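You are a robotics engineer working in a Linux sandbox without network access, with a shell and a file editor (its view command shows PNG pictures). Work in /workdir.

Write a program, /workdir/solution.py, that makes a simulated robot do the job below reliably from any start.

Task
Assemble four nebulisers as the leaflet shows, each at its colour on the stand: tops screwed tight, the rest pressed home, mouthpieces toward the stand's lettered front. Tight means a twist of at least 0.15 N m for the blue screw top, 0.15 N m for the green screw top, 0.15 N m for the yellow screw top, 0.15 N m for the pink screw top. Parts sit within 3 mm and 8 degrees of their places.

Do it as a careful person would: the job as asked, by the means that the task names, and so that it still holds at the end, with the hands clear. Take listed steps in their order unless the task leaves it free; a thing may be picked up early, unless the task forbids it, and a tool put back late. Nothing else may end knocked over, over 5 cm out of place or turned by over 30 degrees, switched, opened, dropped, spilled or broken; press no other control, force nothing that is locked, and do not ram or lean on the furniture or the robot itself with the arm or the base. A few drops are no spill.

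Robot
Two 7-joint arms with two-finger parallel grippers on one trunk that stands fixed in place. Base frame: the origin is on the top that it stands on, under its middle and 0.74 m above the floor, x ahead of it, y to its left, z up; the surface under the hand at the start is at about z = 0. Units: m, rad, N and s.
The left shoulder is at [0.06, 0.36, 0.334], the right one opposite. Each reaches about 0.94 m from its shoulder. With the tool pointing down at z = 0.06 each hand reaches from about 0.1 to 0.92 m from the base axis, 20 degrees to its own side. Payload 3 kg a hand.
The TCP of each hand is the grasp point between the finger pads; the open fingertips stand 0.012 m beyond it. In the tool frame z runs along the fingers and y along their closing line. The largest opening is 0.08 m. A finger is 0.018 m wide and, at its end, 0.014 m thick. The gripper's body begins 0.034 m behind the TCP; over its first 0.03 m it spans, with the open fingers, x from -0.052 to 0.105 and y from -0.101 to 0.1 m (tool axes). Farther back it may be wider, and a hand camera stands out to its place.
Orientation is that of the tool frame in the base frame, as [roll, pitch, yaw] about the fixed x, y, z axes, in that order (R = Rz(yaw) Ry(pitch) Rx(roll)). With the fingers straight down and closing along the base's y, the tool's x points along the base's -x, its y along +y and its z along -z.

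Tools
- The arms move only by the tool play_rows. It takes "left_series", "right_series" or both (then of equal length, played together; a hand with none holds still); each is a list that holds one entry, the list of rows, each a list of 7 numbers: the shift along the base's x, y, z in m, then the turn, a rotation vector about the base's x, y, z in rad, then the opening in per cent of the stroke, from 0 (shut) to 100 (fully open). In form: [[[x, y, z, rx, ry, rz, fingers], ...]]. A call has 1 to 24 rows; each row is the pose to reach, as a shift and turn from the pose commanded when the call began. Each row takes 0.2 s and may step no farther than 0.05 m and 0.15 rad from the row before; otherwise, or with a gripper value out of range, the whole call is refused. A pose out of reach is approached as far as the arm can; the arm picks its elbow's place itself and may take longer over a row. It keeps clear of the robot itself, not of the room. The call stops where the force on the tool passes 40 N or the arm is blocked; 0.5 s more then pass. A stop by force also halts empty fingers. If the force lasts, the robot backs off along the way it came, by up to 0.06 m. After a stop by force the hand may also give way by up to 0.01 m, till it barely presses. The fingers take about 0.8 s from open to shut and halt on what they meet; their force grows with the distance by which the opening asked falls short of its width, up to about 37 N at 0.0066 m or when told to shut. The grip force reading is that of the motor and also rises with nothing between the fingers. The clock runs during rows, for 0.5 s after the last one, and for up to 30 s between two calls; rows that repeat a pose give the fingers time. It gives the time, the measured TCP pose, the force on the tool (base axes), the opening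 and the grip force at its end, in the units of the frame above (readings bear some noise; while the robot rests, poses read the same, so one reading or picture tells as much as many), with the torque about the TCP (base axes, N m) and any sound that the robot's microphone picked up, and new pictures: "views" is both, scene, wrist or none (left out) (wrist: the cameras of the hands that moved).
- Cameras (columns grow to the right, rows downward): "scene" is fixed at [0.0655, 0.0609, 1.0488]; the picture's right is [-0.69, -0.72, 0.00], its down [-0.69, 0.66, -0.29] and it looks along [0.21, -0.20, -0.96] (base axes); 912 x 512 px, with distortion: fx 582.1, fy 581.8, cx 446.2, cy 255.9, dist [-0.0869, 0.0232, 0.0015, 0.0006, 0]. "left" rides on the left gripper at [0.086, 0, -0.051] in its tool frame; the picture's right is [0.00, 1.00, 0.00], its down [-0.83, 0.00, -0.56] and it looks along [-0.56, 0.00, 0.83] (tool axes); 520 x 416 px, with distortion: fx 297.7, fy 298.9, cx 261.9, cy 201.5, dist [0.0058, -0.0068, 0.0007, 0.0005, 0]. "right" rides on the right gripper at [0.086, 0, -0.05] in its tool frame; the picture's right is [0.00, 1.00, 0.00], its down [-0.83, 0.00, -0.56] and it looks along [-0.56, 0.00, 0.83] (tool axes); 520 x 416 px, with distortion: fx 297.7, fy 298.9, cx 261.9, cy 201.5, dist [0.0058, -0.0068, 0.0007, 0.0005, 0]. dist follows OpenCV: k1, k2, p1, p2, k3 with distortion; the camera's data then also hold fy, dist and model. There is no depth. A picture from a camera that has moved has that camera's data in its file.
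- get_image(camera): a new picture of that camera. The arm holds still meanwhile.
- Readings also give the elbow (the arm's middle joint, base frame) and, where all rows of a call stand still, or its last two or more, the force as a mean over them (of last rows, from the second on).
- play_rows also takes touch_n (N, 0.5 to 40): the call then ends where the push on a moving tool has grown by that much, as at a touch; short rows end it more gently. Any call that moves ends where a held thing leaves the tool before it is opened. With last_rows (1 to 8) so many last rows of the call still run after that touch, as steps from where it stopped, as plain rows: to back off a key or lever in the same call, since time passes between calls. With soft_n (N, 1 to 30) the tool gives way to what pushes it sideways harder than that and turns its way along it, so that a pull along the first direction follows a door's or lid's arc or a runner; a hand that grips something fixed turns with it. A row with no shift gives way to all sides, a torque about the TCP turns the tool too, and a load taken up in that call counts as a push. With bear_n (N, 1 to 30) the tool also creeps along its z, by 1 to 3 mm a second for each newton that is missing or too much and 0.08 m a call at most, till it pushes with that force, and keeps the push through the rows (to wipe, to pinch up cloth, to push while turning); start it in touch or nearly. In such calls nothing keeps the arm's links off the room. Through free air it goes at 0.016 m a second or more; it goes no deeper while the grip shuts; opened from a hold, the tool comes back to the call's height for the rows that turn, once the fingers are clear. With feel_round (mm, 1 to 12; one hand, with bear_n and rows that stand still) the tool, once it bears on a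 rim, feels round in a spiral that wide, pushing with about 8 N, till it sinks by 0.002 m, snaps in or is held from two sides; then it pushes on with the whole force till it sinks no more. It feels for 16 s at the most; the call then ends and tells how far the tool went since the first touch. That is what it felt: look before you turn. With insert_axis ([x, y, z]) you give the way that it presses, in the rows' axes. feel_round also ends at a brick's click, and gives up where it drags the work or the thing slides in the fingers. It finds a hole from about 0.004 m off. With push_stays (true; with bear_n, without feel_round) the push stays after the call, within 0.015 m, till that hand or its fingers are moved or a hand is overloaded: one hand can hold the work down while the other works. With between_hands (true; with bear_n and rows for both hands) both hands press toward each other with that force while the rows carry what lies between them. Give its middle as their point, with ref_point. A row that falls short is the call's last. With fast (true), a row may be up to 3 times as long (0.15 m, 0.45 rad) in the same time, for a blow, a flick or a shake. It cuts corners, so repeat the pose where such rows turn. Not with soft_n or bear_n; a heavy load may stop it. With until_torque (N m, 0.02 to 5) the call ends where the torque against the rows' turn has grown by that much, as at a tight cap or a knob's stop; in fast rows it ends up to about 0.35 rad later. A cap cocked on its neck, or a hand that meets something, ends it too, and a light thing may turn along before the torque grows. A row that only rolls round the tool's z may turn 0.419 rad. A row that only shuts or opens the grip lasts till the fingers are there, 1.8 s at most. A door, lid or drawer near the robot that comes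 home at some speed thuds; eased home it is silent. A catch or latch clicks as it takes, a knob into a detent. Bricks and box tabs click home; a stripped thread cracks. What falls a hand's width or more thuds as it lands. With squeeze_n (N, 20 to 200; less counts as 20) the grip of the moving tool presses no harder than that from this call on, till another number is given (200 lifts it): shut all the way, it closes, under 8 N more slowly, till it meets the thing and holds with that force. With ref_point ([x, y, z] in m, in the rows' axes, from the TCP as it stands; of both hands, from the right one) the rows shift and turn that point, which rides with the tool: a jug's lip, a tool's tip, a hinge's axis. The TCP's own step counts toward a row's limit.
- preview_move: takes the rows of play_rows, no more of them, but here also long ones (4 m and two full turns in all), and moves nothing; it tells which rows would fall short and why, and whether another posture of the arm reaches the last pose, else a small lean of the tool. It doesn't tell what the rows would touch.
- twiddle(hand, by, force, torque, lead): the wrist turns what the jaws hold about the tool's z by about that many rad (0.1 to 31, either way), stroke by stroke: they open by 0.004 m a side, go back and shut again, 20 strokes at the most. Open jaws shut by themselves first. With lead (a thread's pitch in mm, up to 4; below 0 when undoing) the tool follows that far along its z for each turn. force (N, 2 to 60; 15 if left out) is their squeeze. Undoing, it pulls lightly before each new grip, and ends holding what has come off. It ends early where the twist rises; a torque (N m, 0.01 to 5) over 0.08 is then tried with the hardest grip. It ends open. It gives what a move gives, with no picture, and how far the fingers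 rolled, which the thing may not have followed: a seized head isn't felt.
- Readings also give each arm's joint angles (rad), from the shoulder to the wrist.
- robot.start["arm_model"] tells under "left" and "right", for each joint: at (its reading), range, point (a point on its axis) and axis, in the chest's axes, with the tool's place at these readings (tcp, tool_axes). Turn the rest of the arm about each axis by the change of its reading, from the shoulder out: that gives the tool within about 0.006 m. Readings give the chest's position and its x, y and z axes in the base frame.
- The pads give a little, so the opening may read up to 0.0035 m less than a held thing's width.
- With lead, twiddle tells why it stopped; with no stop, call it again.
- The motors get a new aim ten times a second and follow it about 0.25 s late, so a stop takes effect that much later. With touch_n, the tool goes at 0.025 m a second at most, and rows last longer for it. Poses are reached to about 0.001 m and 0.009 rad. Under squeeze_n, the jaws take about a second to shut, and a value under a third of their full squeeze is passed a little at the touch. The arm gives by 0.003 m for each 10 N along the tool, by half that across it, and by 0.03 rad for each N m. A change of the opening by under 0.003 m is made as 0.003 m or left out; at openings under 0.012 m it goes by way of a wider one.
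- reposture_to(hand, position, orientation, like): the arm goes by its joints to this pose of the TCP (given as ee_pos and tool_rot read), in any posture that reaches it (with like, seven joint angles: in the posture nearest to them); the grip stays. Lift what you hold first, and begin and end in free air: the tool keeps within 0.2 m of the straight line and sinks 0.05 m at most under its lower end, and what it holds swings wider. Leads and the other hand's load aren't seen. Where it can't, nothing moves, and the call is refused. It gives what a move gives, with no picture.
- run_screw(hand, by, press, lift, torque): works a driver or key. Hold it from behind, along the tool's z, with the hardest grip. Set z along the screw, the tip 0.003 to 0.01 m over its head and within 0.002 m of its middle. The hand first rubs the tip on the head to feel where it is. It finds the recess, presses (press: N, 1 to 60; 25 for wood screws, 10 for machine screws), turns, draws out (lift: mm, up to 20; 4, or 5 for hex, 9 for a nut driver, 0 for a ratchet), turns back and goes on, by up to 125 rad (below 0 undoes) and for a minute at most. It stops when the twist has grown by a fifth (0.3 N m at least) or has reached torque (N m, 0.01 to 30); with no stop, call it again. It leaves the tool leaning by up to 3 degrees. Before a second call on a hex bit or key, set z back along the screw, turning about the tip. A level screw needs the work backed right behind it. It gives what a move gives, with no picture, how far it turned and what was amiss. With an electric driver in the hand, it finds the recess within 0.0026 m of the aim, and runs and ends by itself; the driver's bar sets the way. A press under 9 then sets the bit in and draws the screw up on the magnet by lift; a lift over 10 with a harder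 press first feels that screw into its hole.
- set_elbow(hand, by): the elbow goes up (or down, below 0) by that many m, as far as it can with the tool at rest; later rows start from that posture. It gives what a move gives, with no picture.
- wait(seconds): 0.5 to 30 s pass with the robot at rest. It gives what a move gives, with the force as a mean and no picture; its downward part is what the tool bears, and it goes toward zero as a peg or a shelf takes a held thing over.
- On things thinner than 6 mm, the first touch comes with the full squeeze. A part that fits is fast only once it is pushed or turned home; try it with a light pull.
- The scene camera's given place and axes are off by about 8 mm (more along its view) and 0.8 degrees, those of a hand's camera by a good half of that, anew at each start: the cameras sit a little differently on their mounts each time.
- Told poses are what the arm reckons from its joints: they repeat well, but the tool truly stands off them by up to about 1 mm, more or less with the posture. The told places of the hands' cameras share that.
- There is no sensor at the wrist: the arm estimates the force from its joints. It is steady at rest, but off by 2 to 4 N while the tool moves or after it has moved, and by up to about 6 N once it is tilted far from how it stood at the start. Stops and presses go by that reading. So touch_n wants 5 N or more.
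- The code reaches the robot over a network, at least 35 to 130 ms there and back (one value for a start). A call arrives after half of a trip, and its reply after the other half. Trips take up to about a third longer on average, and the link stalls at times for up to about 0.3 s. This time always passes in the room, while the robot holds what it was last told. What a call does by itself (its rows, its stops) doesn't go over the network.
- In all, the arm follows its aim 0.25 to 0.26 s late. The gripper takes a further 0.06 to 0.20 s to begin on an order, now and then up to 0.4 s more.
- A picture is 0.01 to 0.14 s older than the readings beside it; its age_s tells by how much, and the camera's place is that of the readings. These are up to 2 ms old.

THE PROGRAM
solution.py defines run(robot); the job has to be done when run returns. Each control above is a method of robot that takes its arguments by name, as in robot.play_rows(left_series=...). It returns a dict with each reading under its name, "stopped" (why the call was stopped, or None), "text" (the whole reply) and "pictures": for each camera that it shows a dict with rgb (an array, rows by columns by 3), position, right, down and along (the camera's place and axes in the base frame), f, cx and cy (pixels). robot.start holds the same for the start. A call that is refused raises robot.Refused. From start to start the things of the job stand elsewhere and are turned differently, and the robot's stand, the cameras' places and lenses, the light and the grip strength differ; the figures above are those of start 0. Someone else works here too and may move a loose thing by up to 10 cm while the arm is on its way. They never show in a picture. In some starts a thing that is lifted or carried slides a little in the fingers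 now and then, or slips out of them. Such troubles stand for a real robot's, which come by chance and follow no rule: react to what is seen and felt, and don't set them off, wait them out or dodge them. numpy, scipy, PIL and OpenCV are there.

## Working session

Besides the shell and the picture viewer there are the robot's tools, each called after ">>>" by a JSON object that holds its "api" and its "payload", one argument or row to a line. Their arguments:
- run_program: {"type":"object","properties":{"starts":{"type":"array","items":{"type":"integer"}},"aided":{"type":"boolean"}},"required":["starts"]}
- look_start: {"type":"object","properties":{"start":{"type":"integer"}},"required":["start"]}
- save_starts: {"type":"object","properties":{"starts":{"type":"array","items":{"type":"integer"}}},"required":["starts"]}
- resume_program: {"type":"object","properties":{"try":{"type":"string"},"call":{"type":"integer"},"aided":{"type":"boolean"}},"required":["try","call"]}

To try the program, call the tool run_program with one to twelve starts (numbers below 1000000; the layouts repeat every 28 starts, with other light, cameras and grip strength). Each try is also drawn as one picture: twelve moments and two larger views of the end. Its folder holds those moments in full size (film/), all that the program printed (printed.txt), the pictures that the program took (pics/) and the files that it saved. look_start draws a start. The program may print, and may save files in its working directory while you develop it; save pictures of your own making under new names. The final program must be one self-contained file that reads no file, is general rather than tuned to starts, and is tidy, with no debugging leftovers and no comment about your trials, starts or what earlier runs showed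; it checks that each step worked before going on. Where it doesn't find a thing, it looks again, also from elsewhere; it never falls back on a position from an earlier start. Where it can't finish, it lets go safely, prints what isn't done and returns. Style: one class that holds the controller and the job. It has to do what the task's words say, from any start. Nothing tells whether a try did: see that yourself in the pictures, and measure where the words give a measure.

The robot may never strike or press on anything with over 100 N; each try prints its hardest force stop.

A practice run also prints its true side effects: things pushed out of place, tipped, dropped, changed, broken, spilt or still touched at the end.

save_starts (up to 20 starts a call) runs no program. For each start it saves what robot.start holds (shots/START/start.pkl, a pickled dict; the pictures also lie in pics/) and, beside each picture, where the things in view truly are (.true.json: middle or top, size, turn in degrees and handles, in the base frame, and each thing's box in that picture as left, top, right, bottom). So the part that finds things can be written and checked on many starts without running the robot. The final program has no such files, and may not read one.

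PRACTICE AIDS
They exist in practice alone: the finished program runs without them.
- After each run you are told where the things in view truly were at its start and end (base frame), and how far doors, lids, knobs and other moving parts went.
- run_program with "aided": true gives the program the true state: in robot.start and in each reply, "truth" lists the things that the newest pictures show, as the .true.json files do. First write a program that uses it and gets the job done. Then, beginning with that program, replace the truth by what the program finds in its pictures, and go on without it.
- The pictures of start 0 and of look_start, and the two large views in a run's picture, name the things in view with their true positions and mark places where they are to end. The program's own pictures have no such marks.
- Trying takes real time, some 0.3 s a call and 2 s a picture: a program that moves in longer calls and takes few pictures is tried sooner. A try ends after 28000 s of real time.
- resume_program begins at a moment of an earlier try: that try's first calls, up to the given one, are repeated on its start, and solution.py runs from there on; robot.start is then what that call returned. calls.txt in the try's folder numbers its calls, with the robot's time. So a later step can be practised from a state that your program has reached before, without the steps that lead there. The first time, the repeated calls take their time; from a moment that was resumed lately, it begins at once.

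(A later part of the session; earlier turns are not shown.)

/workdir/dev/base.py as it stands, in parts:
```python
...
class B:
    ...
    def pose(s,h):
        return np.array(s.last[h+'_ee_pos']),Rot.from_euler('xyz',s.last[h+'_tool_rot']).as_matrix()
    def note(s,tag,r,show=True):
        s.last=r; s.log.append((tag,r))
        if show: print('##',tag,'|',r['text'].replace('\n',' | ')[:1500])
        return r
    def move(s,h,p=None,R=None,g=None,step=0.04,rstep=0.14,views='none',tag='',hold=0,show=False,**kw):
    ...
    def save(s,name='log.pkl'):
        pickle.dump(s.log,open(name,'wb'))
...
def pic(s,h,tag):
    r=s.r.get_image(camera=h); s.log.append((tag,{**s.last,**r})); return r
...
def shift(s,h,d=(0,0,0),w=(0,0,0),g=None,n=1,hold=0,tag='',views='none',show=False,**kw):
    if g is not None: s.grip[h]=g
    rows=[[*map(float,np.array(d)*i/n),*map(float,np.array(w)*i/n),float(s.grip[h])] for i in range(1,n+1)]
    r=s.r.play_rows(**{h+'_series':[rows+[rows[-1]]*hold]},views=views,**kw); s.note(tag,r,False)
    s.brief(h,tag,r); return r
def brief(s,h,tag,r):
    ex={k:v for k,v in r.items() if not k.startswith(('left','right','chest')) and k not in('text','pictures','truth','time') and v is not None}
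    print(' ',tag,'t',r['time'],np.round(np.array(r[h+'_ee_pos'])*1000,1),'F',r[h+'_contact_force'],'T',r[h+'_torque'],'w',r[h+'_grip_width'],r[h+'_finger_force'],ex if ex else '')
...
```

```bash
cd /workdir; R=$(ls -d runs/* | tail -1); echo $R; cut -c1-200 $R/printed.txt | head -24; tail -1 $R/calls.txt; ls $R/pics | grep png | head -20
```

```text
runs/012_start1
   t 142.1 [277.8  96.8  84.5] F [-1.4, -0.9, -1.1] T [0.22, -0.15, 0.11] w 0.0401 0.0 
   t 143.2 [277.5  96.4 185.1] F [-1.6, -0.3, -0.8] T [0.08, -0.21, -0.08] w 0.0401 0.1 
B pre right dt 2.1 err [ 0.3 -0.4 -0.4] [-0.0038  0.0043 -0.0026] q [0.71 0.65 0.2  1.55 0.33 1.66 0.53] dq [-0.01  0.01  0.01 -0.   -0.    0.    0.01]
A way REFUSED it found no way there; nothing moved [ 1.66 -0.76 -0.72  3.04 -1.27  0.97 -1.14]
A pre REFUSED it found no way there; nothing moved [ 0.18  0.4   1.24  2.88 -1.67  1.44 -0.18]
 left t 147.6 err [175.5 250.5 138.6] [-1.0927 -0.0257  1.8194] F [1.1, -2.1, 0.9] w 0.0509 q [-0.19, -0.435, 0.396, 2.92, -0.59, 0.592, -0.187]
A in left t 148.3 err [131.5 248.8 162.1] [-1.095  -0.0244  1.8221] F [1.1, -2.1, 1.0] w 0.0509 q [-0.188, -0.435, 0.394, 2.92, -0.588, 0.592, -0.188]
A in left t 149.1 err [131.5 248.8 162.1] [-1.095  -0.0244  1.8221] F [1.1, -2.1, 1.0] w 0.0509 q [-0.188, -0.435, 0.394, 2.92, -0.588, 0.592, -0.188]
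  A grip t 150.3 [407.  346.2 200.2] F [1.1, -2.1, 1.0] T [0.35, 0.3, 0.04] w 0.0 31.9 
 right t 151.6 err [ 0.2 -0.7  0.6] [0.0004 0.0025 0.0005] F [-0.1, -0.3, -2.4] w 0.0401 q [0.63, 0.682, 0.325, 1.716, 0.279, 1.471, 0.536]
B in right t 153.0 err [-0.4  0.9 -0.5] [0.0004 0.0025 0.0005] F [0.3, 1.5, 0.2] w 0.0401 q [0.648, 0.675, 0.337, 1.841, 0.298, 1.344, 0.522]
B in right t 153.7 err [ 0.8 -0.5  0.6] [-0.0004 -0.0072  0.0004] F [0.3, 0.1, -0.9] w 0.0401 q [0.648, 0.668, 0.335, 1.848, 0.295, 1.34, 0.525]
  B grip t 154.9 [280.1  97.9  88.3] F [-0.5, 2.1, -1.1] T [0.1, -0.05, -0.39] w 0.0207 41.3 
  turn t 155.7 [280.1  98.   88.3] F [-1.0, 0.1, -1.2] T [0.15, -0.08, -0.32] w 0.0207 40.6 
      A [1.2, -2.0, 1.0] [0.34, 0.3, 0.04] [(-93.0, 0.043), (-85.0, 0.072), (-88.0, 0.017)]
  turn t 156.5 [280.1  97.9  88.3] F [0.5, 0.8, -0.5] T [0.0, -0.06, -0.25] w 0.0207 40.0 
      A [1.1, -2.0, 1.1] [0.34, 0.3, 0.03] [(-95.0, 0.043), (-87.0, 0.072), (-88.0, 0.017)]
  turn t 157.3 [280.1  97.8  88.3] F [-0.8, 0.9, -0.7] T [0.03, -0.21, -0.27] w 0.0207 40.7 
      A [1.1, -2.0, 1.1] [0.32, 0.3, 0.05] [(-97.0, 0.043), (-88.0, 0.072), (-88.0, 0.017)]
  turn t 158.1 [280.1  97.8  88.3] F [-0.7, 0.9, -0.3] T [0.07, -0.26, -0.28] w 0.0207 41.0 
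      A [1.1, -2.0, 1.0] [0.35, 0.3, 0.04] [(-98.0, 0.043), (-90.0, 0.072), (-88.0, 0.017)]
  turn t 158.9 [280.1  97.7  88.3] F [0.2, 1.9, -2.4] T [0.07, -0.09, -0.19] w 0.0207 40.6 
      A [1.2, -2.0, 1.0] [0.33, 0.31, 0.06] [(-99.0, 0.043), (-91.0, 0.072), (-88.0, 0.017)]
  turn t 159.8 [280.1  97.7  88.3] F [0.2, -0.9, -2.9] T [0.19, 0.12, -0.32] w 0.0207 41.4 
198 171.5 s get_image
180_left.png
183_left.png
183_scene.png
185_right.png
187_right.png
187_scene.png
188_right.png
188_scene.png
190_right.png
192_right.png
194_right.png
196_right.png
198_right.png
200_right.png
202_right.png
204_right.png
206_right.png
208_right.png
211_right.png
213_right.png
```

```bash
cd /workdir && ls && ls dev runs && cat dev/base.py && cat dev/e8.py
```

```text
dev
pics
runs
shots
solution.py
start0
dev:
a.png
b.png
ba0.py
base.py
cal_left.pkl
cal_right.pkl
e1.py
e2.py
e3.py
e4.py
e5.py
e6.py
e7.py
e8.py
hand.py
kin0.py
m0.png
m1.png
m2.png
m3.png
m4.png
m5.png
m6.png
mont.py
t.py
tile.py

runs:
002_start1
004_start1
005_start1
006_start1
007_start1
008_start1
009_start1
010_start1
011_start1
012_start1
import numpy as np, pickle
from scipy.spatial.transform import Rotation as Rot
DOWN=np.diag([-1.,1.,-1.])
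def rz(a): return Rot.from_rotvec([0,0,a]).as_matrix()
def ry(a): return Rot.from_rotvec([0,a,0]).as_matrix()
def rx(a): return Rot.from_rotvec([a,0,0]).as_matrix()
class B:
    def __init__(s,robot):
        s.r=robot; s.last=robot.start; s.log=[]
        s.grip={h:min(100.,robot.start[h+'_grip_width']/0.08*100) for h in('left','right')}
    def pose(s,h):
        return np.array(s.last[h+'_ee_pos']),Rot.from_euler('xyz',s.last[h+'_tool_rot']).as_matrix()
    def note(s,tag,r,show=True):
        s.last=r; s.log.append((tag,r))
        if show: print('##',tag,'|',r['text'].replace('\n',' | ')[:1500])
        return r
    def move(s,h,p=None,R=None,g=None,step=0.04,rstep=0.14,views='none',tag='',hold=0,show=False,**kw):
        p0,R0=s.pose(h)
        p=p0 if p is None else np.array(p,float); R=R0 if R is None else R
        if g is not None: s.grip[h]=g
        d=p-p0; w=Rot.from_matrix(R@R0.T).as_rotvec()
        n=max(1,int(np.ceil(max(np.linalg.norm(d)/step,np.linalg.norm(w)/rstep))))
        k=int(np.ceil((n+hold)/24)); m=int(np.ceil(n/k))
        for j in range(k):
            rows=[[*map(float,d/k*i/m),*map(float,w/k*i/m),float(s.grip[h])] for i in range(1,m+1)]
            if j==k-1: rows=(rows+[rows[-1]]*hold)[:24]
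            r=s.r.play_rows(**{h+'_series':[rows]},views=views if j==k-1 else 'none',**kw)
            s.note(tag,r,show or bool(r['stopped']))
            if r['stopped']: break
        p1,R1=s.pose(h)
        print(tag,h,'t',r['time'],'err',np.round((p1-p)*1000,1),np.round(Rot.from_matrix(R1@R.T).as_rotvec(),4),'F',r[h+'_contact_force'],'w',r[h+'_grip_width'],'q',r[h+'_joint angles'])
        return r
    def save(s,name='log.pkl'):
        pickle.dump(s.log,open(name,'wb'))
def RZ(a):
    a=np.asarray(a,float); c,s,z=np.cos(a),np.sin(a),np.zeros_like(a)
    return np.stack([c,-s,z,s,c,z,z,z,z+1],-1).reshape(a.shape+(3,3))
def RY(a):
    a=np.asarray(a,float); c,s,z=np.cos(a),np.sin(a),np.zeros_like(a)
    return np.stack([c,z,s,z,z+1,z,-s,z,c],-1).reshape(a.shape+(3,3))
SH={'left':np.array([0.06,0.36,0.334]),'right':np.array([0.06,-0.36,0.334])}
SG={'left':np.array([-1,1,-1,1,-1,1,-1.]),'right':np.ones(7)}
LIM=np.array([[-2.86234,2.86234],[-1.72788,1.72788],[-2.86234,2.86234],[0.10472,3.03687],[-2.86234,2.86234],[-0.57596,3.12414],[-3.64774,2.07694]])
UP=np.array([0.0825,0,0.316]); FO=np.array([-0.0825,0,0.384]); HA=np.array([-0.088,0,0.207])
def fk(h,q):
    q=np.asarray(q)*SG[h]
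    R2=RZ(q[...,0])@RY(q[...,1]); R3=R2@RZ(q[...,2]); E=SH[h]+R3@UP
    R4=R3@RY(q[...,3]); W=E+R4@FO; R5=R4@RZ(q[...,4]); R6=R5@RY(q[...,5])
    return dict(R2=R2,R3=R3,E=E,R4=R4,W=W,R5=R5,R6=R6,p=W+R6@HA,R=R6@RZ(q[...,6]))
def ik(h,p,R,n=120):
    q7=np.linspace(LIM[6,0],LIM[6,1],n)*SG[h][6]
    R6=R@RZ(-q7); v=p-R6@HA-SH[h]
    l1,l2=np.linalg.norm(UP),np.linalg.norm(FO)
    c=((v*v).sum(1)-l1**2-l2**2)/(2*l1*l2); ok=np.abs(c)<1
    q7,R6,v,c=q7[ok],R6[ok],v[ok],c[ok]
    q4=np.arccos(c)+np.arctan2(UP[0],UP[2])-np.arctan2(FO[0],FO[2])
    u=RY(-q4)@UP+FO; w=np.einsum('nij,ni->nj',R6,v)
    c=u[:,2]/np.hypot(w[:,0],w[:,2]); ok=np.abs(c)<1
    q7,R6,q4,u,w,c=q7[ok],R6[ok],q4[ok],u[ok],w[ok],c[ok]
    out=[]
    for s6 in(1,-1):
        q6=s6*np.arccos(c)-np.arctan2(w[:,0],w[:,2]); q6=(q6+1.8)%(2*np.pi)-1.8
        t=np.einsum('nij,nj->ni',RY(q6),w); q5=np.arctan2(u[:,1],u[:,0])-np.arctan2(t[:,1],t[:,0]); q5=(q5+np.pi)%(2*np.pi)-np.pi
        M=R6@RY(-q6)@RZ(-q5)@RY(-q4)
        for s2 in(1,-1):
            q2=s2*np.arccos(np.clip(M[:,2,2],-1,1)); q1=np.arctan2(s2*M[:,1,2],s2*M[:,0,2]); q3=np.arctan2(s2*M[:,2,1],-s2*M[:,2,0])
            out.append(np.stack([q1,q2,q3,q4,q5,q6,q7],1)*SG[h])
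    Q=np.vstack(out)
    return Q[((Q>LIM[:,0])&(Q<LIM[:,1])).all(1)]
def best(h,p,R,q0=None):
    Q=ik(h,np.array(p,float),R,400)
    if not len(Q): return None
    m=np.minimum(Q-LIM[:,0],LIM[:,1]-Q)
    c=(np.maximum(0,0.35-m)**2).sum(1)*20-fk(h,Q)['E'][:,2]*4+0.15*(Q[:,[0,2,4]]**2).sum(1)
    if q0 is not None: c+=0.05*((Q-q0)**2).sum(1)
    return Q[np.argmin(c)]
def goto(s,h,p,R,tag='',q=None,pic=False):
    if q is None: q=best(h,p,R,np.array(s.last[h+'_joint angles']))
    if q is None: print(tag,'no ik'); return
    t0=s.last['time']
    try: r=s.r.reposture_to(hand=h,position=list(map(float,p)),orientation=list(map(float,Rot.from_matrix(R).as_euler('xyz'))),like=list(map(float,q)))
    except s.r.Refused as e: print(tag,'REFUSED',e,np.round(q,2)); return
    s.note(tag,r,bool(r['stopped'])); p1,R1=s.pose(h)
    print(tag,h,'dt %.1f'%(r['time']-t0),'err',np.round((p1-p)*1000,1),np.round(Rot.from_matrix(R1@R.T).as_rotvec(),4),'q',np.round(q,2),'dq',np.round(r[h+'_joint angles']-q,2))
    if pic: s.pic(h,tag)
    return r
def pic(s,h,tag):
    r=s.r.get_image(camera=h); s.log.append((tag,{**s.last,**r})); return r
B.goto=goto; B.pic=pic
def shift(s,h,d=(0,0,0),w=(0,0,0),g=None,n=1,hold=0,tag='',views='none',show=False,**kw):
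    if g is not None: s.grip[h]=g
    rows=[[*map(float,np.array(d)*i/n),*map(float,np.array(w)*i/n),float(s.grip[h])] for i in range(1,n+1)]
    r=s.r.play_rows(**{h+'_series':[rows+[rows[-1]]*hold]},views=views,**kw); s.note(tag,r,False)
    s.brief(h,tag,r); return r
def brief(s,h,tag,r):
    ex={k:v for k,v in r.items() if not k.startswith(('left','right','chest')) and k not in('text','pictures','truth','time') and v is not None}
    print(' ',tag,'t',r['time'],np.round(np.array(r[h+'_ee_pos'])*1000,1),'F',r[h+'_contact_force'],'T',r[h+'_torque'],'w',r[h+'_grip_width'],r[h+'_finger_force'],ex if ex else '')
def truth(s,h,near=None,tag='truth'):
    r=s.pic(h,tag)
    for t in r.get('truth',[]):
        if near is None or np.hypot(*(np.array(t['centre'][:2])-near[:2]))<0.03 or 'stand' in t['name']: print('    TRUE',t['name'],t['centre'],t['yaw'],t['tilt'],t['foot_top_z'])
B.shift=shift; B.brief=brief; B.truth=truth
def peg(i): return np.array([0.2797,0.0598])+(i-1.5)*0.075*np.array([np.cos(np.radians(-87.63)),np.sin(np.radians(-87.63))])
def pick(b,h,p,z,g,R,sq=200):
    b.goto(h,[*p,0.12],R,tag='above'); b.move(h,g=g)
    b.move(h,[*p,z],R,step=0.02); b.move(h,[*p,z],R)
    b.shift(h,g=0,tag='grip',squeeze_n=sq)
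    b.move(h,[*p,0.15],R)
def probe(b,h,P,z,R,n,fmax=28,st=0.001):
    b.goto(h,[*P,max(0.16,z+0.03)],R,tag='over'); b.move(h,[*P,z],R,step=0.02); b.move(h,[*P,z],R)
    for i in range(n):
        r=b.shift(h,(0,0,-st),tag='dn%d'%i)
        if abs(r[h+'_contact_force'][2])>fmax or r['stopped']: break
def tilt(az,th): return rz(az)@ry(-th)@rz(np.pi)@DOWN
def run(robot):
    b=B(robot); h='right'; b.grip[h]=0
    P=np.array([0.2777,0.0975])
    b.shift(h,g=50); b.shift(h,(0,0,0.1),n=3)
    az=np.radians(2.4)
    RA=tilt(az,np.radians(62)); RB=tilt(az+np.pi+0.25,np.radians(48))
    pa=np.r_[P,0.037]-RA[:,2]*0.0025; pb=np.r_[P,0.086]-RB[:,2]*0.0025
    b.goto('right',pb-RB[:,2]*0.1+[0,0,0.03],RB,tag='B pre')
    b.goto('left',[0.25,0.12,0.2],tilt(az,0.5),tag='A way')
    b.goto('left',pa-RA[:,2]*0.06+[0,0,0.03],RA,tag='A pre')
    b.move('left',pa-RA[:,2]*0.05,RA,g=64,views='wrist')
    b.move('left',pa,RA,step=0.015,tag='A in'); b.move('left',pa,RA,tag='A in',views='both')
    b.shift('left',g=0,tag='A grip')
    b.move('right',pb-RB[:,2]*0.05,RB,views='wrist')
    b.move('right',pb,RB,step=0.015,tag='B in'); b.move('right',pb,RB,tag='B in',views='both')
    b.shift('right',g=0,tag='B grip',views='both')
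    for k in range(20):
        r=b.shift(h,w=(0,0,-0.025),n=1,tag='turn',hold=0)
        t={x['name']:x for x in b.pic(h,'')['truth']}
        print('      A',r['left_contact_force'],r['left_torque'],[(t[n]['yaw'],t[n]['centre'][2]) for n in('green nebuliser cup','green screw top','nebuliser stand') if n in t])
    b.save()
```

View /workdir/start0/pics/000_scene.png

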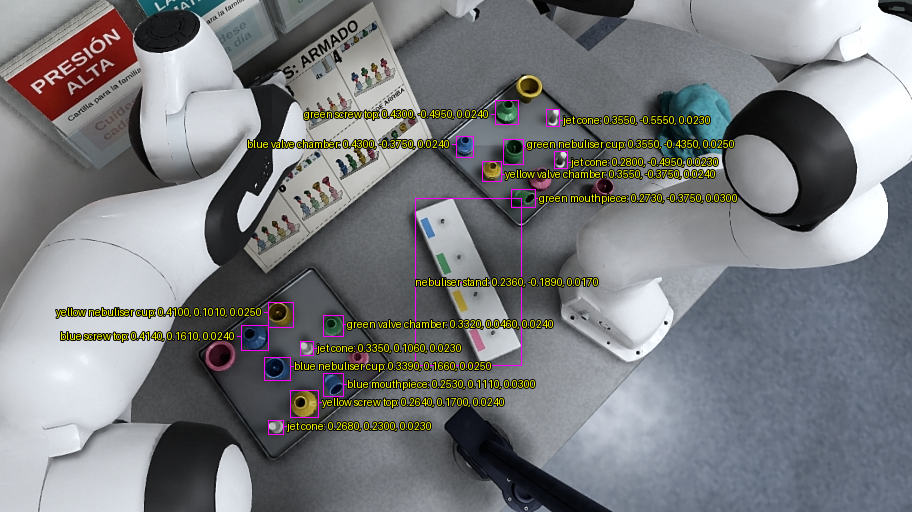

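```bash
cd /workdir && cat dev/e6.py; echo ------; cut -c1-230 runs/009_start1/printed.txt | tail -45
```

```text
def run(robot):
    b=B(robot); h='right'; b.grip[h]=0
    P=peg(1)
    b.shift(h,hold=8,bear_n=28)
    for k in range(10):
        r=b.shift(h,w=(0,0,-0.25),n=3,tag='turn',hold=0,bear_n=28 if k<7 else 5,push_stays=True)
        t={x['name']:x for x in b.pic(h,'')['truth']}
        print('      hand %.1f'%np.degrees(r['right_tool_rot'][2]),[(t[n]['yaw'],t[n]['centre'][2]) for n in('green nebuliser cup','green screw top','nebuliser stand') if n in t])
------
  turn t 142.1 [277.7  96.8  84.6] F [-0.7, -0.3, 0.7] T [0.05, -0.07, 0.12] w 0.022 41.2 
      hand -100.0 [(-93.0, 0.043), (-85.0, 0.072), (-88.0, 0.017)]
  turn t 143.1 [277.7  96.8  84.6] F [-0.4, -1.4, 1.5] T [0.24, -0.08, 0.05] w 0.022 41.0 
      hand -101.2 [(-94.0, 0.043), (-86.0, 0.072), (-88.0, 0.017)]
  turn t 144.1 [277.7  96.8  84.6] F [-0.3, -0.8, 1.4] T [0.23, -0.19, 0.04] w 0.022 41.0 
      hand -102.3 [(-95.0, 0.043), (-87.0, 0.072), (-88.0, 0.017)]
  turn t 145.1 [277.7  96.8  84.6] F [-0.2, -1.1, 0.3] T [0.25, -0.11, 0.02] w 0.022 41.0 
      hand -103.5 [(-96.0, 0.043), (-88.0, 0.072), (-88.0, 0.017)]
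  turn t 146.1 [277.6  96.8  84.6] F [-0.5, 0.1, -0.2] T [0.08, -0.08, -0.03] w 0.022 41.4 
      hand -104.6 [(-97.0, 0.043), (-89.0, 0.072), (-88.0, 0.017)]
  turn t 147.1 [277.6  96.8  84.6] F [0.0, 0.1, 0.2] T [0.14, -0.07, -0.03] w 0.022 40.7 
      hand -105.8 [(-99.0, 0.043), (-90.0, 0.072), (-88.0, 0.017)]
  turn t 148.2 [277.6  96.9  84.6] F [-0.4, 1.0, -0.5] T [0.09, -0.14, -0.04] w 0.022 40.7 
      hand -107.0 [(-100.0, 0.043), (-91.0, 0.072), (-88.0, 0.017)]
  turn t 149.2 [277.6  96.9  84.6] F [-1.5, 0.2, -0.6] T [0.14, -0.28, -0.02] w 0.022 40.8 
      hand -108.1 [(-101.0, 0.043), (-92.0, 0.072), (-88.0, 0.017)]
  turn t 150.2 [277.6  96.9  84.6] F [-0.7, 0.3, -0.7] T [0.05, -0.25, -0.02] w 0.022 41.1 
      hand -109.3 [(-102.0, 0.043), (-94.0, 0.072), (-88.0, 0.017)]
  turn t 151.2 [277.6  96.9  84.6] F [-0.8, -0.2, 0.3] T [0.16, -0.29, -0.11] w 0.022 41.2 
      hand -110.6 [(-103.0, 0.043), (-95.0, 0.072), (-88.0, 0.017)]
  turn t 152.3 [277.5  96.9  84.6] F [-1.1, 0.3, -0.5] T [0.09, -0.24, -0.03] w 0.022 41.1 
      hand -116.4 [(-107.0, 0.043), (-101.0, 0.072), (-88.0, 0.017)]
  turn t 153.3 [277.5  97.   84.5] F [-0.7, 2.0, 0.0] T [-0.1, -0.09, -0.14] w 0.022 41.1 
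      hand -121.9 [(-110.0, 0.043), (-106.0, 0.072), (-88.0, 0.017)]
  turn t 154.3 [277.4  97.   84.5] F [-0.9, -0.4, 0.2] T [0.18, -0.08, -0.11] w 0.022 41.2 
      hand -127.6 [(-113.0, 0.043), (-112.0, 0.072), (-88.0, 0.017)]
  turn t 155.3 [277.4  97.   84.5] F [-4.2, -1.2, -0.3] T [0.23, -0.25, 0.02] w 0.022 41.0 
      hand -133.4 [(-118.0, 0.043), (-117.0, 0.072), (-88.0, 0.017)]
```

```bash
cd /workdir && cat dev/e7.py; echo ------; cut -c1-230 runs/010_start1/printed.txt | tail -70; ls runs/010_start1
```

```text
def campose(target,dist,az,el,roll=0):
    R=rz(az)@ry(-(el-0.597))@rx(roll)@DOWN
    along=R@np.array([-0.562,0,0.827]); c=np.array(target)-along*dist
    return c-R@np.array([0.086,0,-0.05]),R
def run(robot):
    b=B(robot)
    b.goto('right',[0.36,-0.1,0.2],DOWN); b.shift('right',g=50)
    p,R=campose([0.34,-0.1,0.26],0.27,-1.57,1.57); b.goto('left',p,R,tag='v',pic=True)
    b.goto('right',[0.36,-0.1,0.2],rz(1.57)@DOWN); b.pic('left','v')
    b.goto('right',[0.36,-0.1,0.2],rz(3.1)@DOWN); b.pic('left','v')
    b.goto('right',[0.36,-0.12,0.22],rx(1.3)@rz(1.57)@DOWN); b.pic('left','v')
    b.goto('right',[0.36,-0.1,0.2],DOWN)
    p,R=campose([0.25,-0.2,0.33],0.6,-1.7,1.57); b.goto('left',p,R,tag='v',pic=True)
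    p,R=campose([0.03,0.0,0.07],0.25,-1.8,1.2); b.goto('left',p,R,tag='v',pic=True)
    b.save()
------
   t 143.4 [277.8  97.   84.4] F [-6.7, -11.2, 26.9] T [0.04, -0.09, 0.09] w 0.022 41.4 
  turn t 144.6 [277.6  97.4  84.1] F [-5.3, -11.6, 26.7] T [0.1, -0.13, 0.15] w 0.022 41.0 
      hand -112.8 [(-96.0, 0.043), (-95.0, 0.072), (-88.0, 0.017)]
  turn t 145.8 [278.6  98.8  84.1] F [-2.6, -5.9, 27.5] T [0.0, -0.13, -0.08] w 0.0217 40.8 
      hand -127.1 [(-101.0, 0.043), (-101.0, 0.072), (-88.0, 0.017)]
  turn t 147.1 [279.9  99.5  84.1] F [0.6, -3.3, 26.7] T [0.04, -0.18, 0.01] w 0.0209 40.9 
      hand -141.7 [(-107.0, 0.043), (-106.0, 0.072), (-88.0, 0.017)]
  turn t 148.3 [280.6  99.2  84.1] F [3.4, -4.8, 26.9] T [0.13, -0.16, 0.21] w 0.0213 41.0 
      hand -155.6 [(-117.0, 0.043), (-117.0, 0.072), (-88.0, 0.017)]
  turn t 149.5 [281.7  98.2  84.1] F [4.9, -8.0, 28.5] T [0.08, -0.06, 0.14] w 0.0217 41.2 
      hand -169.9 [(-126.0, 0.043), (-126.0, 0.072), (-88.0, 0.017)]
  turn t 150.8 [283.1  97.1  84.1] F [5.6, -10.9, 29.8] T [0.03, -0.02, 0.2] w 0.0217 40.9 
      hand 175.2 [(-133.0, 0.043), (-132.0, 0.072), (-88.0, 0.017)]
  turn t 152.0 [284.7  95.   84.2] F [10.2, -14.2, 29.6] T [-0.03, -0.07, 0.15] w 0.0209 41.0 
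      hand 160.7 [(-136.0, 0.043), (-136.0, 0.072), (-88.0, 0.017)]
  turn t 153.2 [281.9  93.8  84.7] F [8.4, -12.2, 5.6] T [0.45, 0.13, 0.21] w 0.0205 41.0 
      hand 146.8 [(-141.0, 0.043), (-141.0, 0.072), (-89.0, 0.018)]
  turn t 154.4 [280.4  92.7  84.5] F [4.9, -12.8, 4.8] T [0.05, 0.03, 0.05] w 0.0199 40.7 
      hand 132.2 [(-146.0, 0.043), (-145.0, 0.072), (-89.0, 0.017)]
  turn t 155.6 [278.6  92.3  84.3] F [-0.2, -17.5, 7.1] T [0.33, -0.25, 0.17] w 0.0186 40.8 
      hand 118.2 [(-147.0, 0.043), (-147.0, 0.072), (-89.0, 0.017)]
calls.txt
film
film.png
pics
printed.txt
solution.py
```

```bash
cd /workdir && cat > dev/e9.py <<'EOF'
def rel(b,h):
    t={x['name']:x for x in b.pic(h,'')['truth']}
    print('      hand %.1f'%np.degrees(b.last[h+'_tool_rot'][2]),[(t[n]['yaw'],t[n]['centre']) for n in('green nebuliser cup','green screw top','nebuliser stand') if n in t])
def run(robot):
    b=B(robot); h='right'; b.grip[h]=0
    P=np.array([0.2777,0.0975])
    b.shift(h,g=70)
    p,R=b.pose(h)
    b.move(h,[*P,0.067],R,step=0.01); b.move(h,[*P,0.067],R)
    rel(b,h)
    for k in range(2):
        r=robot.twiddle(hand=h,by=8.0,force=20,torque=0.3,lead=4); b.note('tw',r); rel(b,h)
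    b.shift(h,g=0,squeeze_n=200,tag='grip')
    for k in range(3):
        r=b.shift(h,w=(0,0,-0.4),n=1,hold=2,tag='quick'); rel(b,h)
    b.save()
EOF
cat dev/base.py dev/e9.py > solution.py; sed -n 120,130p runs/007_start1/calls.txt | cut -c1-150
```

```text
120 113.9 s play_rows
121 114.6 s play_rows
122 115.4 s play_rows
123 116.2 s play_rows
124 116.9 s play_rows
125 117.7 s play_rows
126 118.5 s play_rows
127 119.2 s play_rows
128 119.3 s get_image
```

>>> {"api": "resume_program", "payload": {
  "try": "007_start1",
  "call": 127,
  "aided": true
}}

```text
start 1: the program ran to its end; ended at 186 s after 15 calls; force stops 0; side effects: neb top green is still touched; picture: runs/013_start1/film.png
truly, at the start (base frame, m): nebuliser stand middle [0.277, 0.06, 0.017], turned -88.0 degrees; jet cone middle [0.193, -0.297, 0.019], turned -142.0 degrees; jet cone middle [0.28, 0.455, 0.023], turned -90.0 degrees; jet cone middle [0.355, -0.355, 0.023], turned -90.0 degrees; jet cone middle [0.355, 0.335, 0.023], turned -90.0 degrees; blue nebuliser cup middle [0.355, 0.395, 0.025], turned -90.0 degrees; blue screw top middle [0.43, 0.395, 0.024], turned -90.0 degrees; blue valve chamber middle [0.43, -0.175, 0.024], turned -90.0 degrees; blue mouthpiece middle [0.273, 0.335, 0.03], turned -90.0 degrees; green nebuliser cup middle [0.355, -0.235, 0.025], turned -90.0 degrees; green screw top middle [0.43, -0.295, 0.024], turned -90.0 degrees; green valve chamber middle [0.355, 0.275, 0.024], turned -90.0 degrees; green mouthpiece middle [0.268, -0.174, 0.017], turned 43.0 degrees; yellow nebuliser cup middle [0.43, 0.335, 0.025], turned -90.0 degrees; yellow screw top middle [0.28, 0.395, 0.024], turned -90.0 degrees; yellow valve chamber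 middle [0.355, -0.175, 0.024], turned -90.0 degrees
truly, at the end (base frame, m): nebuliser stand middle [0.277, 0.059, 0.017], turned -88.0 degrees; jet cone middle [0.28, 0.455, 0.023], turned -90.0 degrees; jet cone middle [0.355, 0.335, 0.023], turned -90.0 degrees; blue nebuliser cup middle [0.355, 0.395, 0.025], turned -90.0 degrees; blue screw top middle [0.43, 0.395, 0.024], turned -90.0 degrees; blue mouthpiece middle [0.273, 0.335, 0.03], turned -90.0 degrees; green nebuliser cup middle [0.278, 0.098, 0.043], turned -149.0 degrees; green screw top middle [0.278, 0.098, 0.072], turned -163.0 degrees; green valve chamber middle [0.355, 0.275, 0.024], turned -90.0 degrees; green mouthpiece middle [0.268, -0.174, 0.017], turned 43.0 degrees; yellow nebuliser cup middle [0.43, 0.335, 0.025], turned -90.0 degrees; yellow screw top middle [0.28, 0.395, 0.024], turned -90.0 degrees; pink nebuliser cup middle [0.26, -0.3, 0.025], turned 169.0 degrees; pink screw top middle [0.28, -0.235, 0.024], turned -90.0 degrees; pink valve chamber middle [0.28, 0.275, 0.024], turned -90.0 degrees; pink infant mask middle [0.43, 0.455, 0.027], turned -90.0 degrees
eft_elbow: [0.0671, 0.3589, 0.6611] | right_ee_pos: [0.2777, 0.0979, 0.0615] | right_tool_rot: [-3.138, -0.003, -1.567] | right_contact_force: [-0.3, -0.7, -0.6] | right_mean force: [-0.27, -0.72, -0.57] | right_torque: [0.13, -0.23, -0.06] | right_grip_width: 0.0671 | right_finger_force: 0.0 | right_joint angles: [0.866, 0.41, 0.23, 2.353, -0.25, 0.4, -0.265] | right_elbow: [0.1751, -0.1962, 0.5918] | chest position: [0.0, 0.0, 0.334] | chest axes: [[1.0, 0.0, 0.0], [0.0, 1.0, 0.0], [0.0, 0.0, 1.0]] | fingers rolled: 6.999 | strokes: 5 | stopped: the twist at the wrist rose to the torque asked for
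      hand -89.8 [(-121.0, [0.277, 0.098, 0.043]), (-135.0, [0.277, 0.098, 0.072]), (-88.0, [0.277, 0.06, 0.017])]
## tw | time: 179.3 | left_ee_pos: [0.4875, 0.4621, 0.2648] | left_tool_rot: [-3.141, 0.0, 3.14] | left_contact_force: [-0.8, -1.2, -0.9] | left_mean force: [-0.82, -1.18, -0.94] | left_torque: [0.05, -0.15, 0.07] | left_grip_width: 0.08 | left_finger_force: 0.2 | left_joint angles: [-0.274, -0.234, 0.04, 2.519, 0.012, 0.857, -0.244] | left_elbow: [0.0671, 0.3589, 0.6611] | right_ee_pos: [0.2776, 0.0976, 0.0613] | right_tool_rot: [-3.14, 0.0, -1.655] | right_contact_force: [-1.2, -1.0, -0.2] | right_mean force: [-1.21, -0.85, -0.17] | right_torque: [0.35, -0.04, -0.12] | right_grip_width: 0.065 | right_finger_force: 0.0 | right_joint angles: [0.874, 0.408, 0.223, 2.356, -0.234, 0.394, -0.192] | right_elbow: [0.1738, -0.195, 0.592] | chest position: [0.0, 0.0, 0.334] | chest axes: [[1.0, 0.0, 0.0], [0.0, 1.0, 0.0], [0.0, 0.0, 1.0]] | fingers rolled: 0.017 | strokes: 2 | stopped: the twist at the wrist rose to the torque asked for
      hand -94.8 [(-127.0, [0.277, 0.098, 0.043]), (-140.0, [0.277, 0.098, 0.072]), (-88.0, [0.277, 0.06, 0.017])]
  grip t 180.9 [277.6  97.6  61.3] F [-1.2, -0.7, -0.2] T [0.32, -0.03, -0.12] w 0.0428 40.7 
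  quick t 182.6 [277.8  97.7  61.2] F [0.3, -0.9, -0.3] T [0.1, -0.1, 0.07] w 0.0439 39.8 
      hand -117.6 [(-135.0, [0.278, 0.098, 0.043]), (-150.0, [0.278, 0.098, 0.072]), (-88.0, [0.277, 0.06, 0.017])]
  quick t 183.8 [278.1  97.9  61.3] F [1.3, 0.3, 1.2] T [0.02, -0.06, -0.05] w 0.0428 35.4 
      hand -140.4 [(-141.0, [0.278, 0.098, 0.043]), (-155.0, [0.278, 0.098, 0.072]), (-88.0, [0.277, 0.06, 0.017])]
  quick t 185.5 [277.3  96.9  61.5] F [-1.7, -0.8, -1.2] T [0.19, -0.38, -0.06] w 0.0439 39.9 
      hand -163.5 [(-149.0, [0.278, 0.098, 0.043]), (-163.0, [0.278, 0.098, 0.072]), (-88.0, [0.277, 0.059, 0.017])]
```

```bash
cd /workdir && cat > dev/e9.py <<'EOF'
def rel(b,h):
    t={x['name']:x for x in b.pic(h,'')['truth']}
    print('      hand %.1f'%np.degrees(b.last[h+'_tool_rot'][2]),[(t[n]['yaw'],t[n]['centre'][2]) for n in('green nebuliser cup','green screw top','nebuliser stand') if n in t])
def run(robot):
    b=B(robot); h='right'; b.grip[h]=0
    P=np.array([0.2777,0.0975])
    b.shift(h,g=70)
    p,R=b.pose(h)
    b.move(h,[*P,0.067],R,step=0.01); b.move(h,[*P,0.067],R)
    rel(b,h)
    for tq in (0.05,0.1,0.15,0.2,0.25,0.3,0.4,0.5,0.7,1.0):
        r=robot.twiddle(hand=h,by=8.0 if tq==0.05 else 2.0,force=20,torque=tq,lead=4); b.note('tw',r,False); b.brief(h,'tw %.2f'%tq,r); rel(b,h)
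    b.save()
EOF
cat dev/base.py dev/e9.py > solution.py
```

```text
(no output)
```

>>> {"api": "resume_program", "payload": {
  "try": "007_start1",
  "call": 127,
  "aided": true
}}

```text
start 1: the program ran to its end; ended at 307 s after 24 calls; force stops 0; side effects: none; picture: runs/014_start1/film.png
truly, at the start (base frame, m): nebuliser stand middle [0.277, 0.06, 0.017], turned -88.0 degrees; jet cone middle [0.193, -0.297, 0.019], turned -142.0 degrees; jet cone middle [0.28, 0.455, 0.023], turned -90.0 degrees; jet cone middle [0.355, -0.355, 0.023], turned -90.0 degrees; jet cone middle [0.355, 0.335, 0.023], turned -90.0 degrees; blue nebuliser cup middle [0.355, 0.395, 0.025], turned -90.0 degrees; blue screw top middle [0.43, 0.395, 0.024], turned -90.0 degrees; blue valve chamber middle [0.43, -0.175, 0.024], turned -90.0 degrees; blue mouthpiece middle [0.273, 0.335, 0.03], turned -90.0 degrees; green nebuliser cup middle [0.355, -0.235, 0.025], turned -90.0 degrees; green screw top middle [0.43, -0.295, 0.024], turned -90.0 degrees; green valve chamber middle [0.355, 0.275, 0.024], turned -90.0 degrees; green mouthpiece middle [0.268, -0.174, 0.017], turned 43.0 degrees; yellow nebuliser cup middle [0.43, 0.335, 0.025], turned -90.0 degrees; yellow screw top middle [0.28, 0.395, 0.024], turned -90.0 degrees; yellow valve chamber middle [0.355, -0.175, 0.024], turned -90.0 degrees
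truly, at the end (base frame, m): nebuliser stand middle [0.277, 0.059, 0.017], turned -88.0 degrees; jet cone middle [0.28, 0.455, 0.023], turned -90.0 degrees; jet cone middle [0.355, 0.335, 0.023], turned -90.0 degrees; blue nebuliser cup middle [0.355, 0.395, 0.025], turned -90.0 degrees; blue screw top middle [0.43, 0.395, 0.024], turned -90.0 degrees; blue mouthpiece middle [0.273, 0.335, 0.03], turned -90.0 degrees; green nebuliser cup middle [0.278, 0.097, 0.043], turned 155.0 degrees; green screw top middle [0.278, 0.097, 0.072], turned 140.0 degrees; green valve chamber middle [0.355, 0.275, 0.024], turned -90.0 degrees; yellow nebuliser cup middle [0.43, 0.335, 0.025], turned -90.0 degrees; yellow screw top middle [0.28, 0.395, 0.024], turned -90.0 degrees; pink valve chamber middle [0.28, 0.275, 0.024], turned -90.0 degrees; pink infant mask middle [0.43, 0.455, 0.027], turned -90.0 degrees; washed parts tray middle [0.355, 0.365, 0.007], turned -90.0 degrees; nebuliser leaflet middle [0.584, 0.081, 0.133], turned -91.0 degrees; rinsed parts tray middle [0.355, -0.265, 0.007], turned -90.0 degrees
.9] F [-0.4, -0.1, -0.6] T [0.08, -0.18, 0.09] w 0.0673 0.0 {'stopped': 'the twist at the wrist rose to the torque asked for', 'fingers rolled': 6.039, 'strokes': 7}
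      hand -76.8 [(-90.0, 0.043), (-79.0, 0.072), (-88.0, 0.017)]
  tw 0.10 t 189.9 [277.6  98.   61.6] F [-0.3, -0.3, -0.1] T [0.02, -0.04, -0.2] w 0.0673 0.0 {'stopped': 'the twist at the wrist rose to the torque asked for', 'fingers rolled': 0.035, 'strokes': 2}
      hand -82.3 [(-92.0, 0.043), (-86.0, 0.072), (-88.0, 0.017)]
  tw 0.15 t 204.0 [277.3  97.9  61.4] F [-1.3, 0.0, -1.2] T [0.02, -0.2, -0.03] w 0.0671 0.1 {'stopped': 'the twist at the wrist rose to the torque asked for', 'fingers rolled': 0.035, 'strokes': 2}
      hand -88.8 [(-94.0, 0.043), (-94.0, 0.072), (-88.0, 0.017)]
  tw 0.20 t 217.5 [277.4  97.9  61.1] F [0.3, -0.2, 0.1] T [-0.04, -0.12, -0.05] w 0.0669 0.0 {'stopped': 'the twist at the wrist rose to the torque asked for', 'fingers rolled': 0.035, 'strokes': 2}
      hand -95.6 [(-98.0, 0.043), (-104.0, 0.072), (-88.0, 0.017)]
  tw 0.25 t 231.4 [277.4  98.   60.7] F [-0.3, -0.1, 0.8] T [-0.01, -0.11, -0.13] w 0.0671 0.1 {'stopped': 'the twist at the wrist rose to the torque asked for', 'fingers rolled': 0.035, 'strokes': 2}
      hand -104.7 [(-106.0, 0.043), (-120.0, 0.072), (-88.0, 0.017)]
  tw 0.30 t 244.9 [277.5  98.4  60.4] F [1.5, 0.2, 0.5] T [-0.02, 0.0, -0.01] w 0.065 0.0 {'stopped': 'the twist at the wrist rose to the torque asked for', 'fingers rolled': 0.035, 'strokes': 2}
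      hand -110.1 [(-112.0, 0.043), (-125.0, 0.072), (-88.0, 0.017)]
  tw 0.40 t 258.1 [277.5  98.2  60.2] F [-0.2, 0.1, -0.7] T [-0.01, 0.01, -0.03] w 0.065 0.0 {'stopped': 'the twist at the wrist rose to the torque asked for', 'fingers rolled': 0.035, 'strokes': 2}
      hand -116.9 [(-119.0, 0.043), (-132.0, 0.072), (-88.0, 0.017)]
  tw 0.50 t 271.4 [278.   98.5  59.9] F [-1.1, -0.7, -0.4] T [0.13, -0.1, -0.22] w 0.065 0.0 {'stopped': 'the twist at the wrist rose to the torque asked for', 'fingers rolled': 0.035, 'strokes': 2}
      hand -124.7 [(-127.0, 0.043), (-140.0, 0.072), (-88.0, 0.017)]
  tw 0.70 t 282.1 [277.8  97.1  59.3] F [1.6, -0.3, -1.1] T [0.14, 0.24, -0.13] w 0.0652 0.1 {'fingers rolled': 2.007, 'strokes': 2}
      hand 120.5 [(-170.0, 0.043), (176.0, 0.072), (-88.0, 0.017)]
  tw 1.00 t 307.3 [277.4  98.5  59.9] F [0.5, 0.2, -0.1] T [-0.06, 0.03, -0.11] w 0.0671 0.1 {'fingers rolled': 2.007, 'strokes': 2}
      hand 126.6 [(155.0, 0.043), (140.0, 0.072), (-88.0, 0.017)]
```

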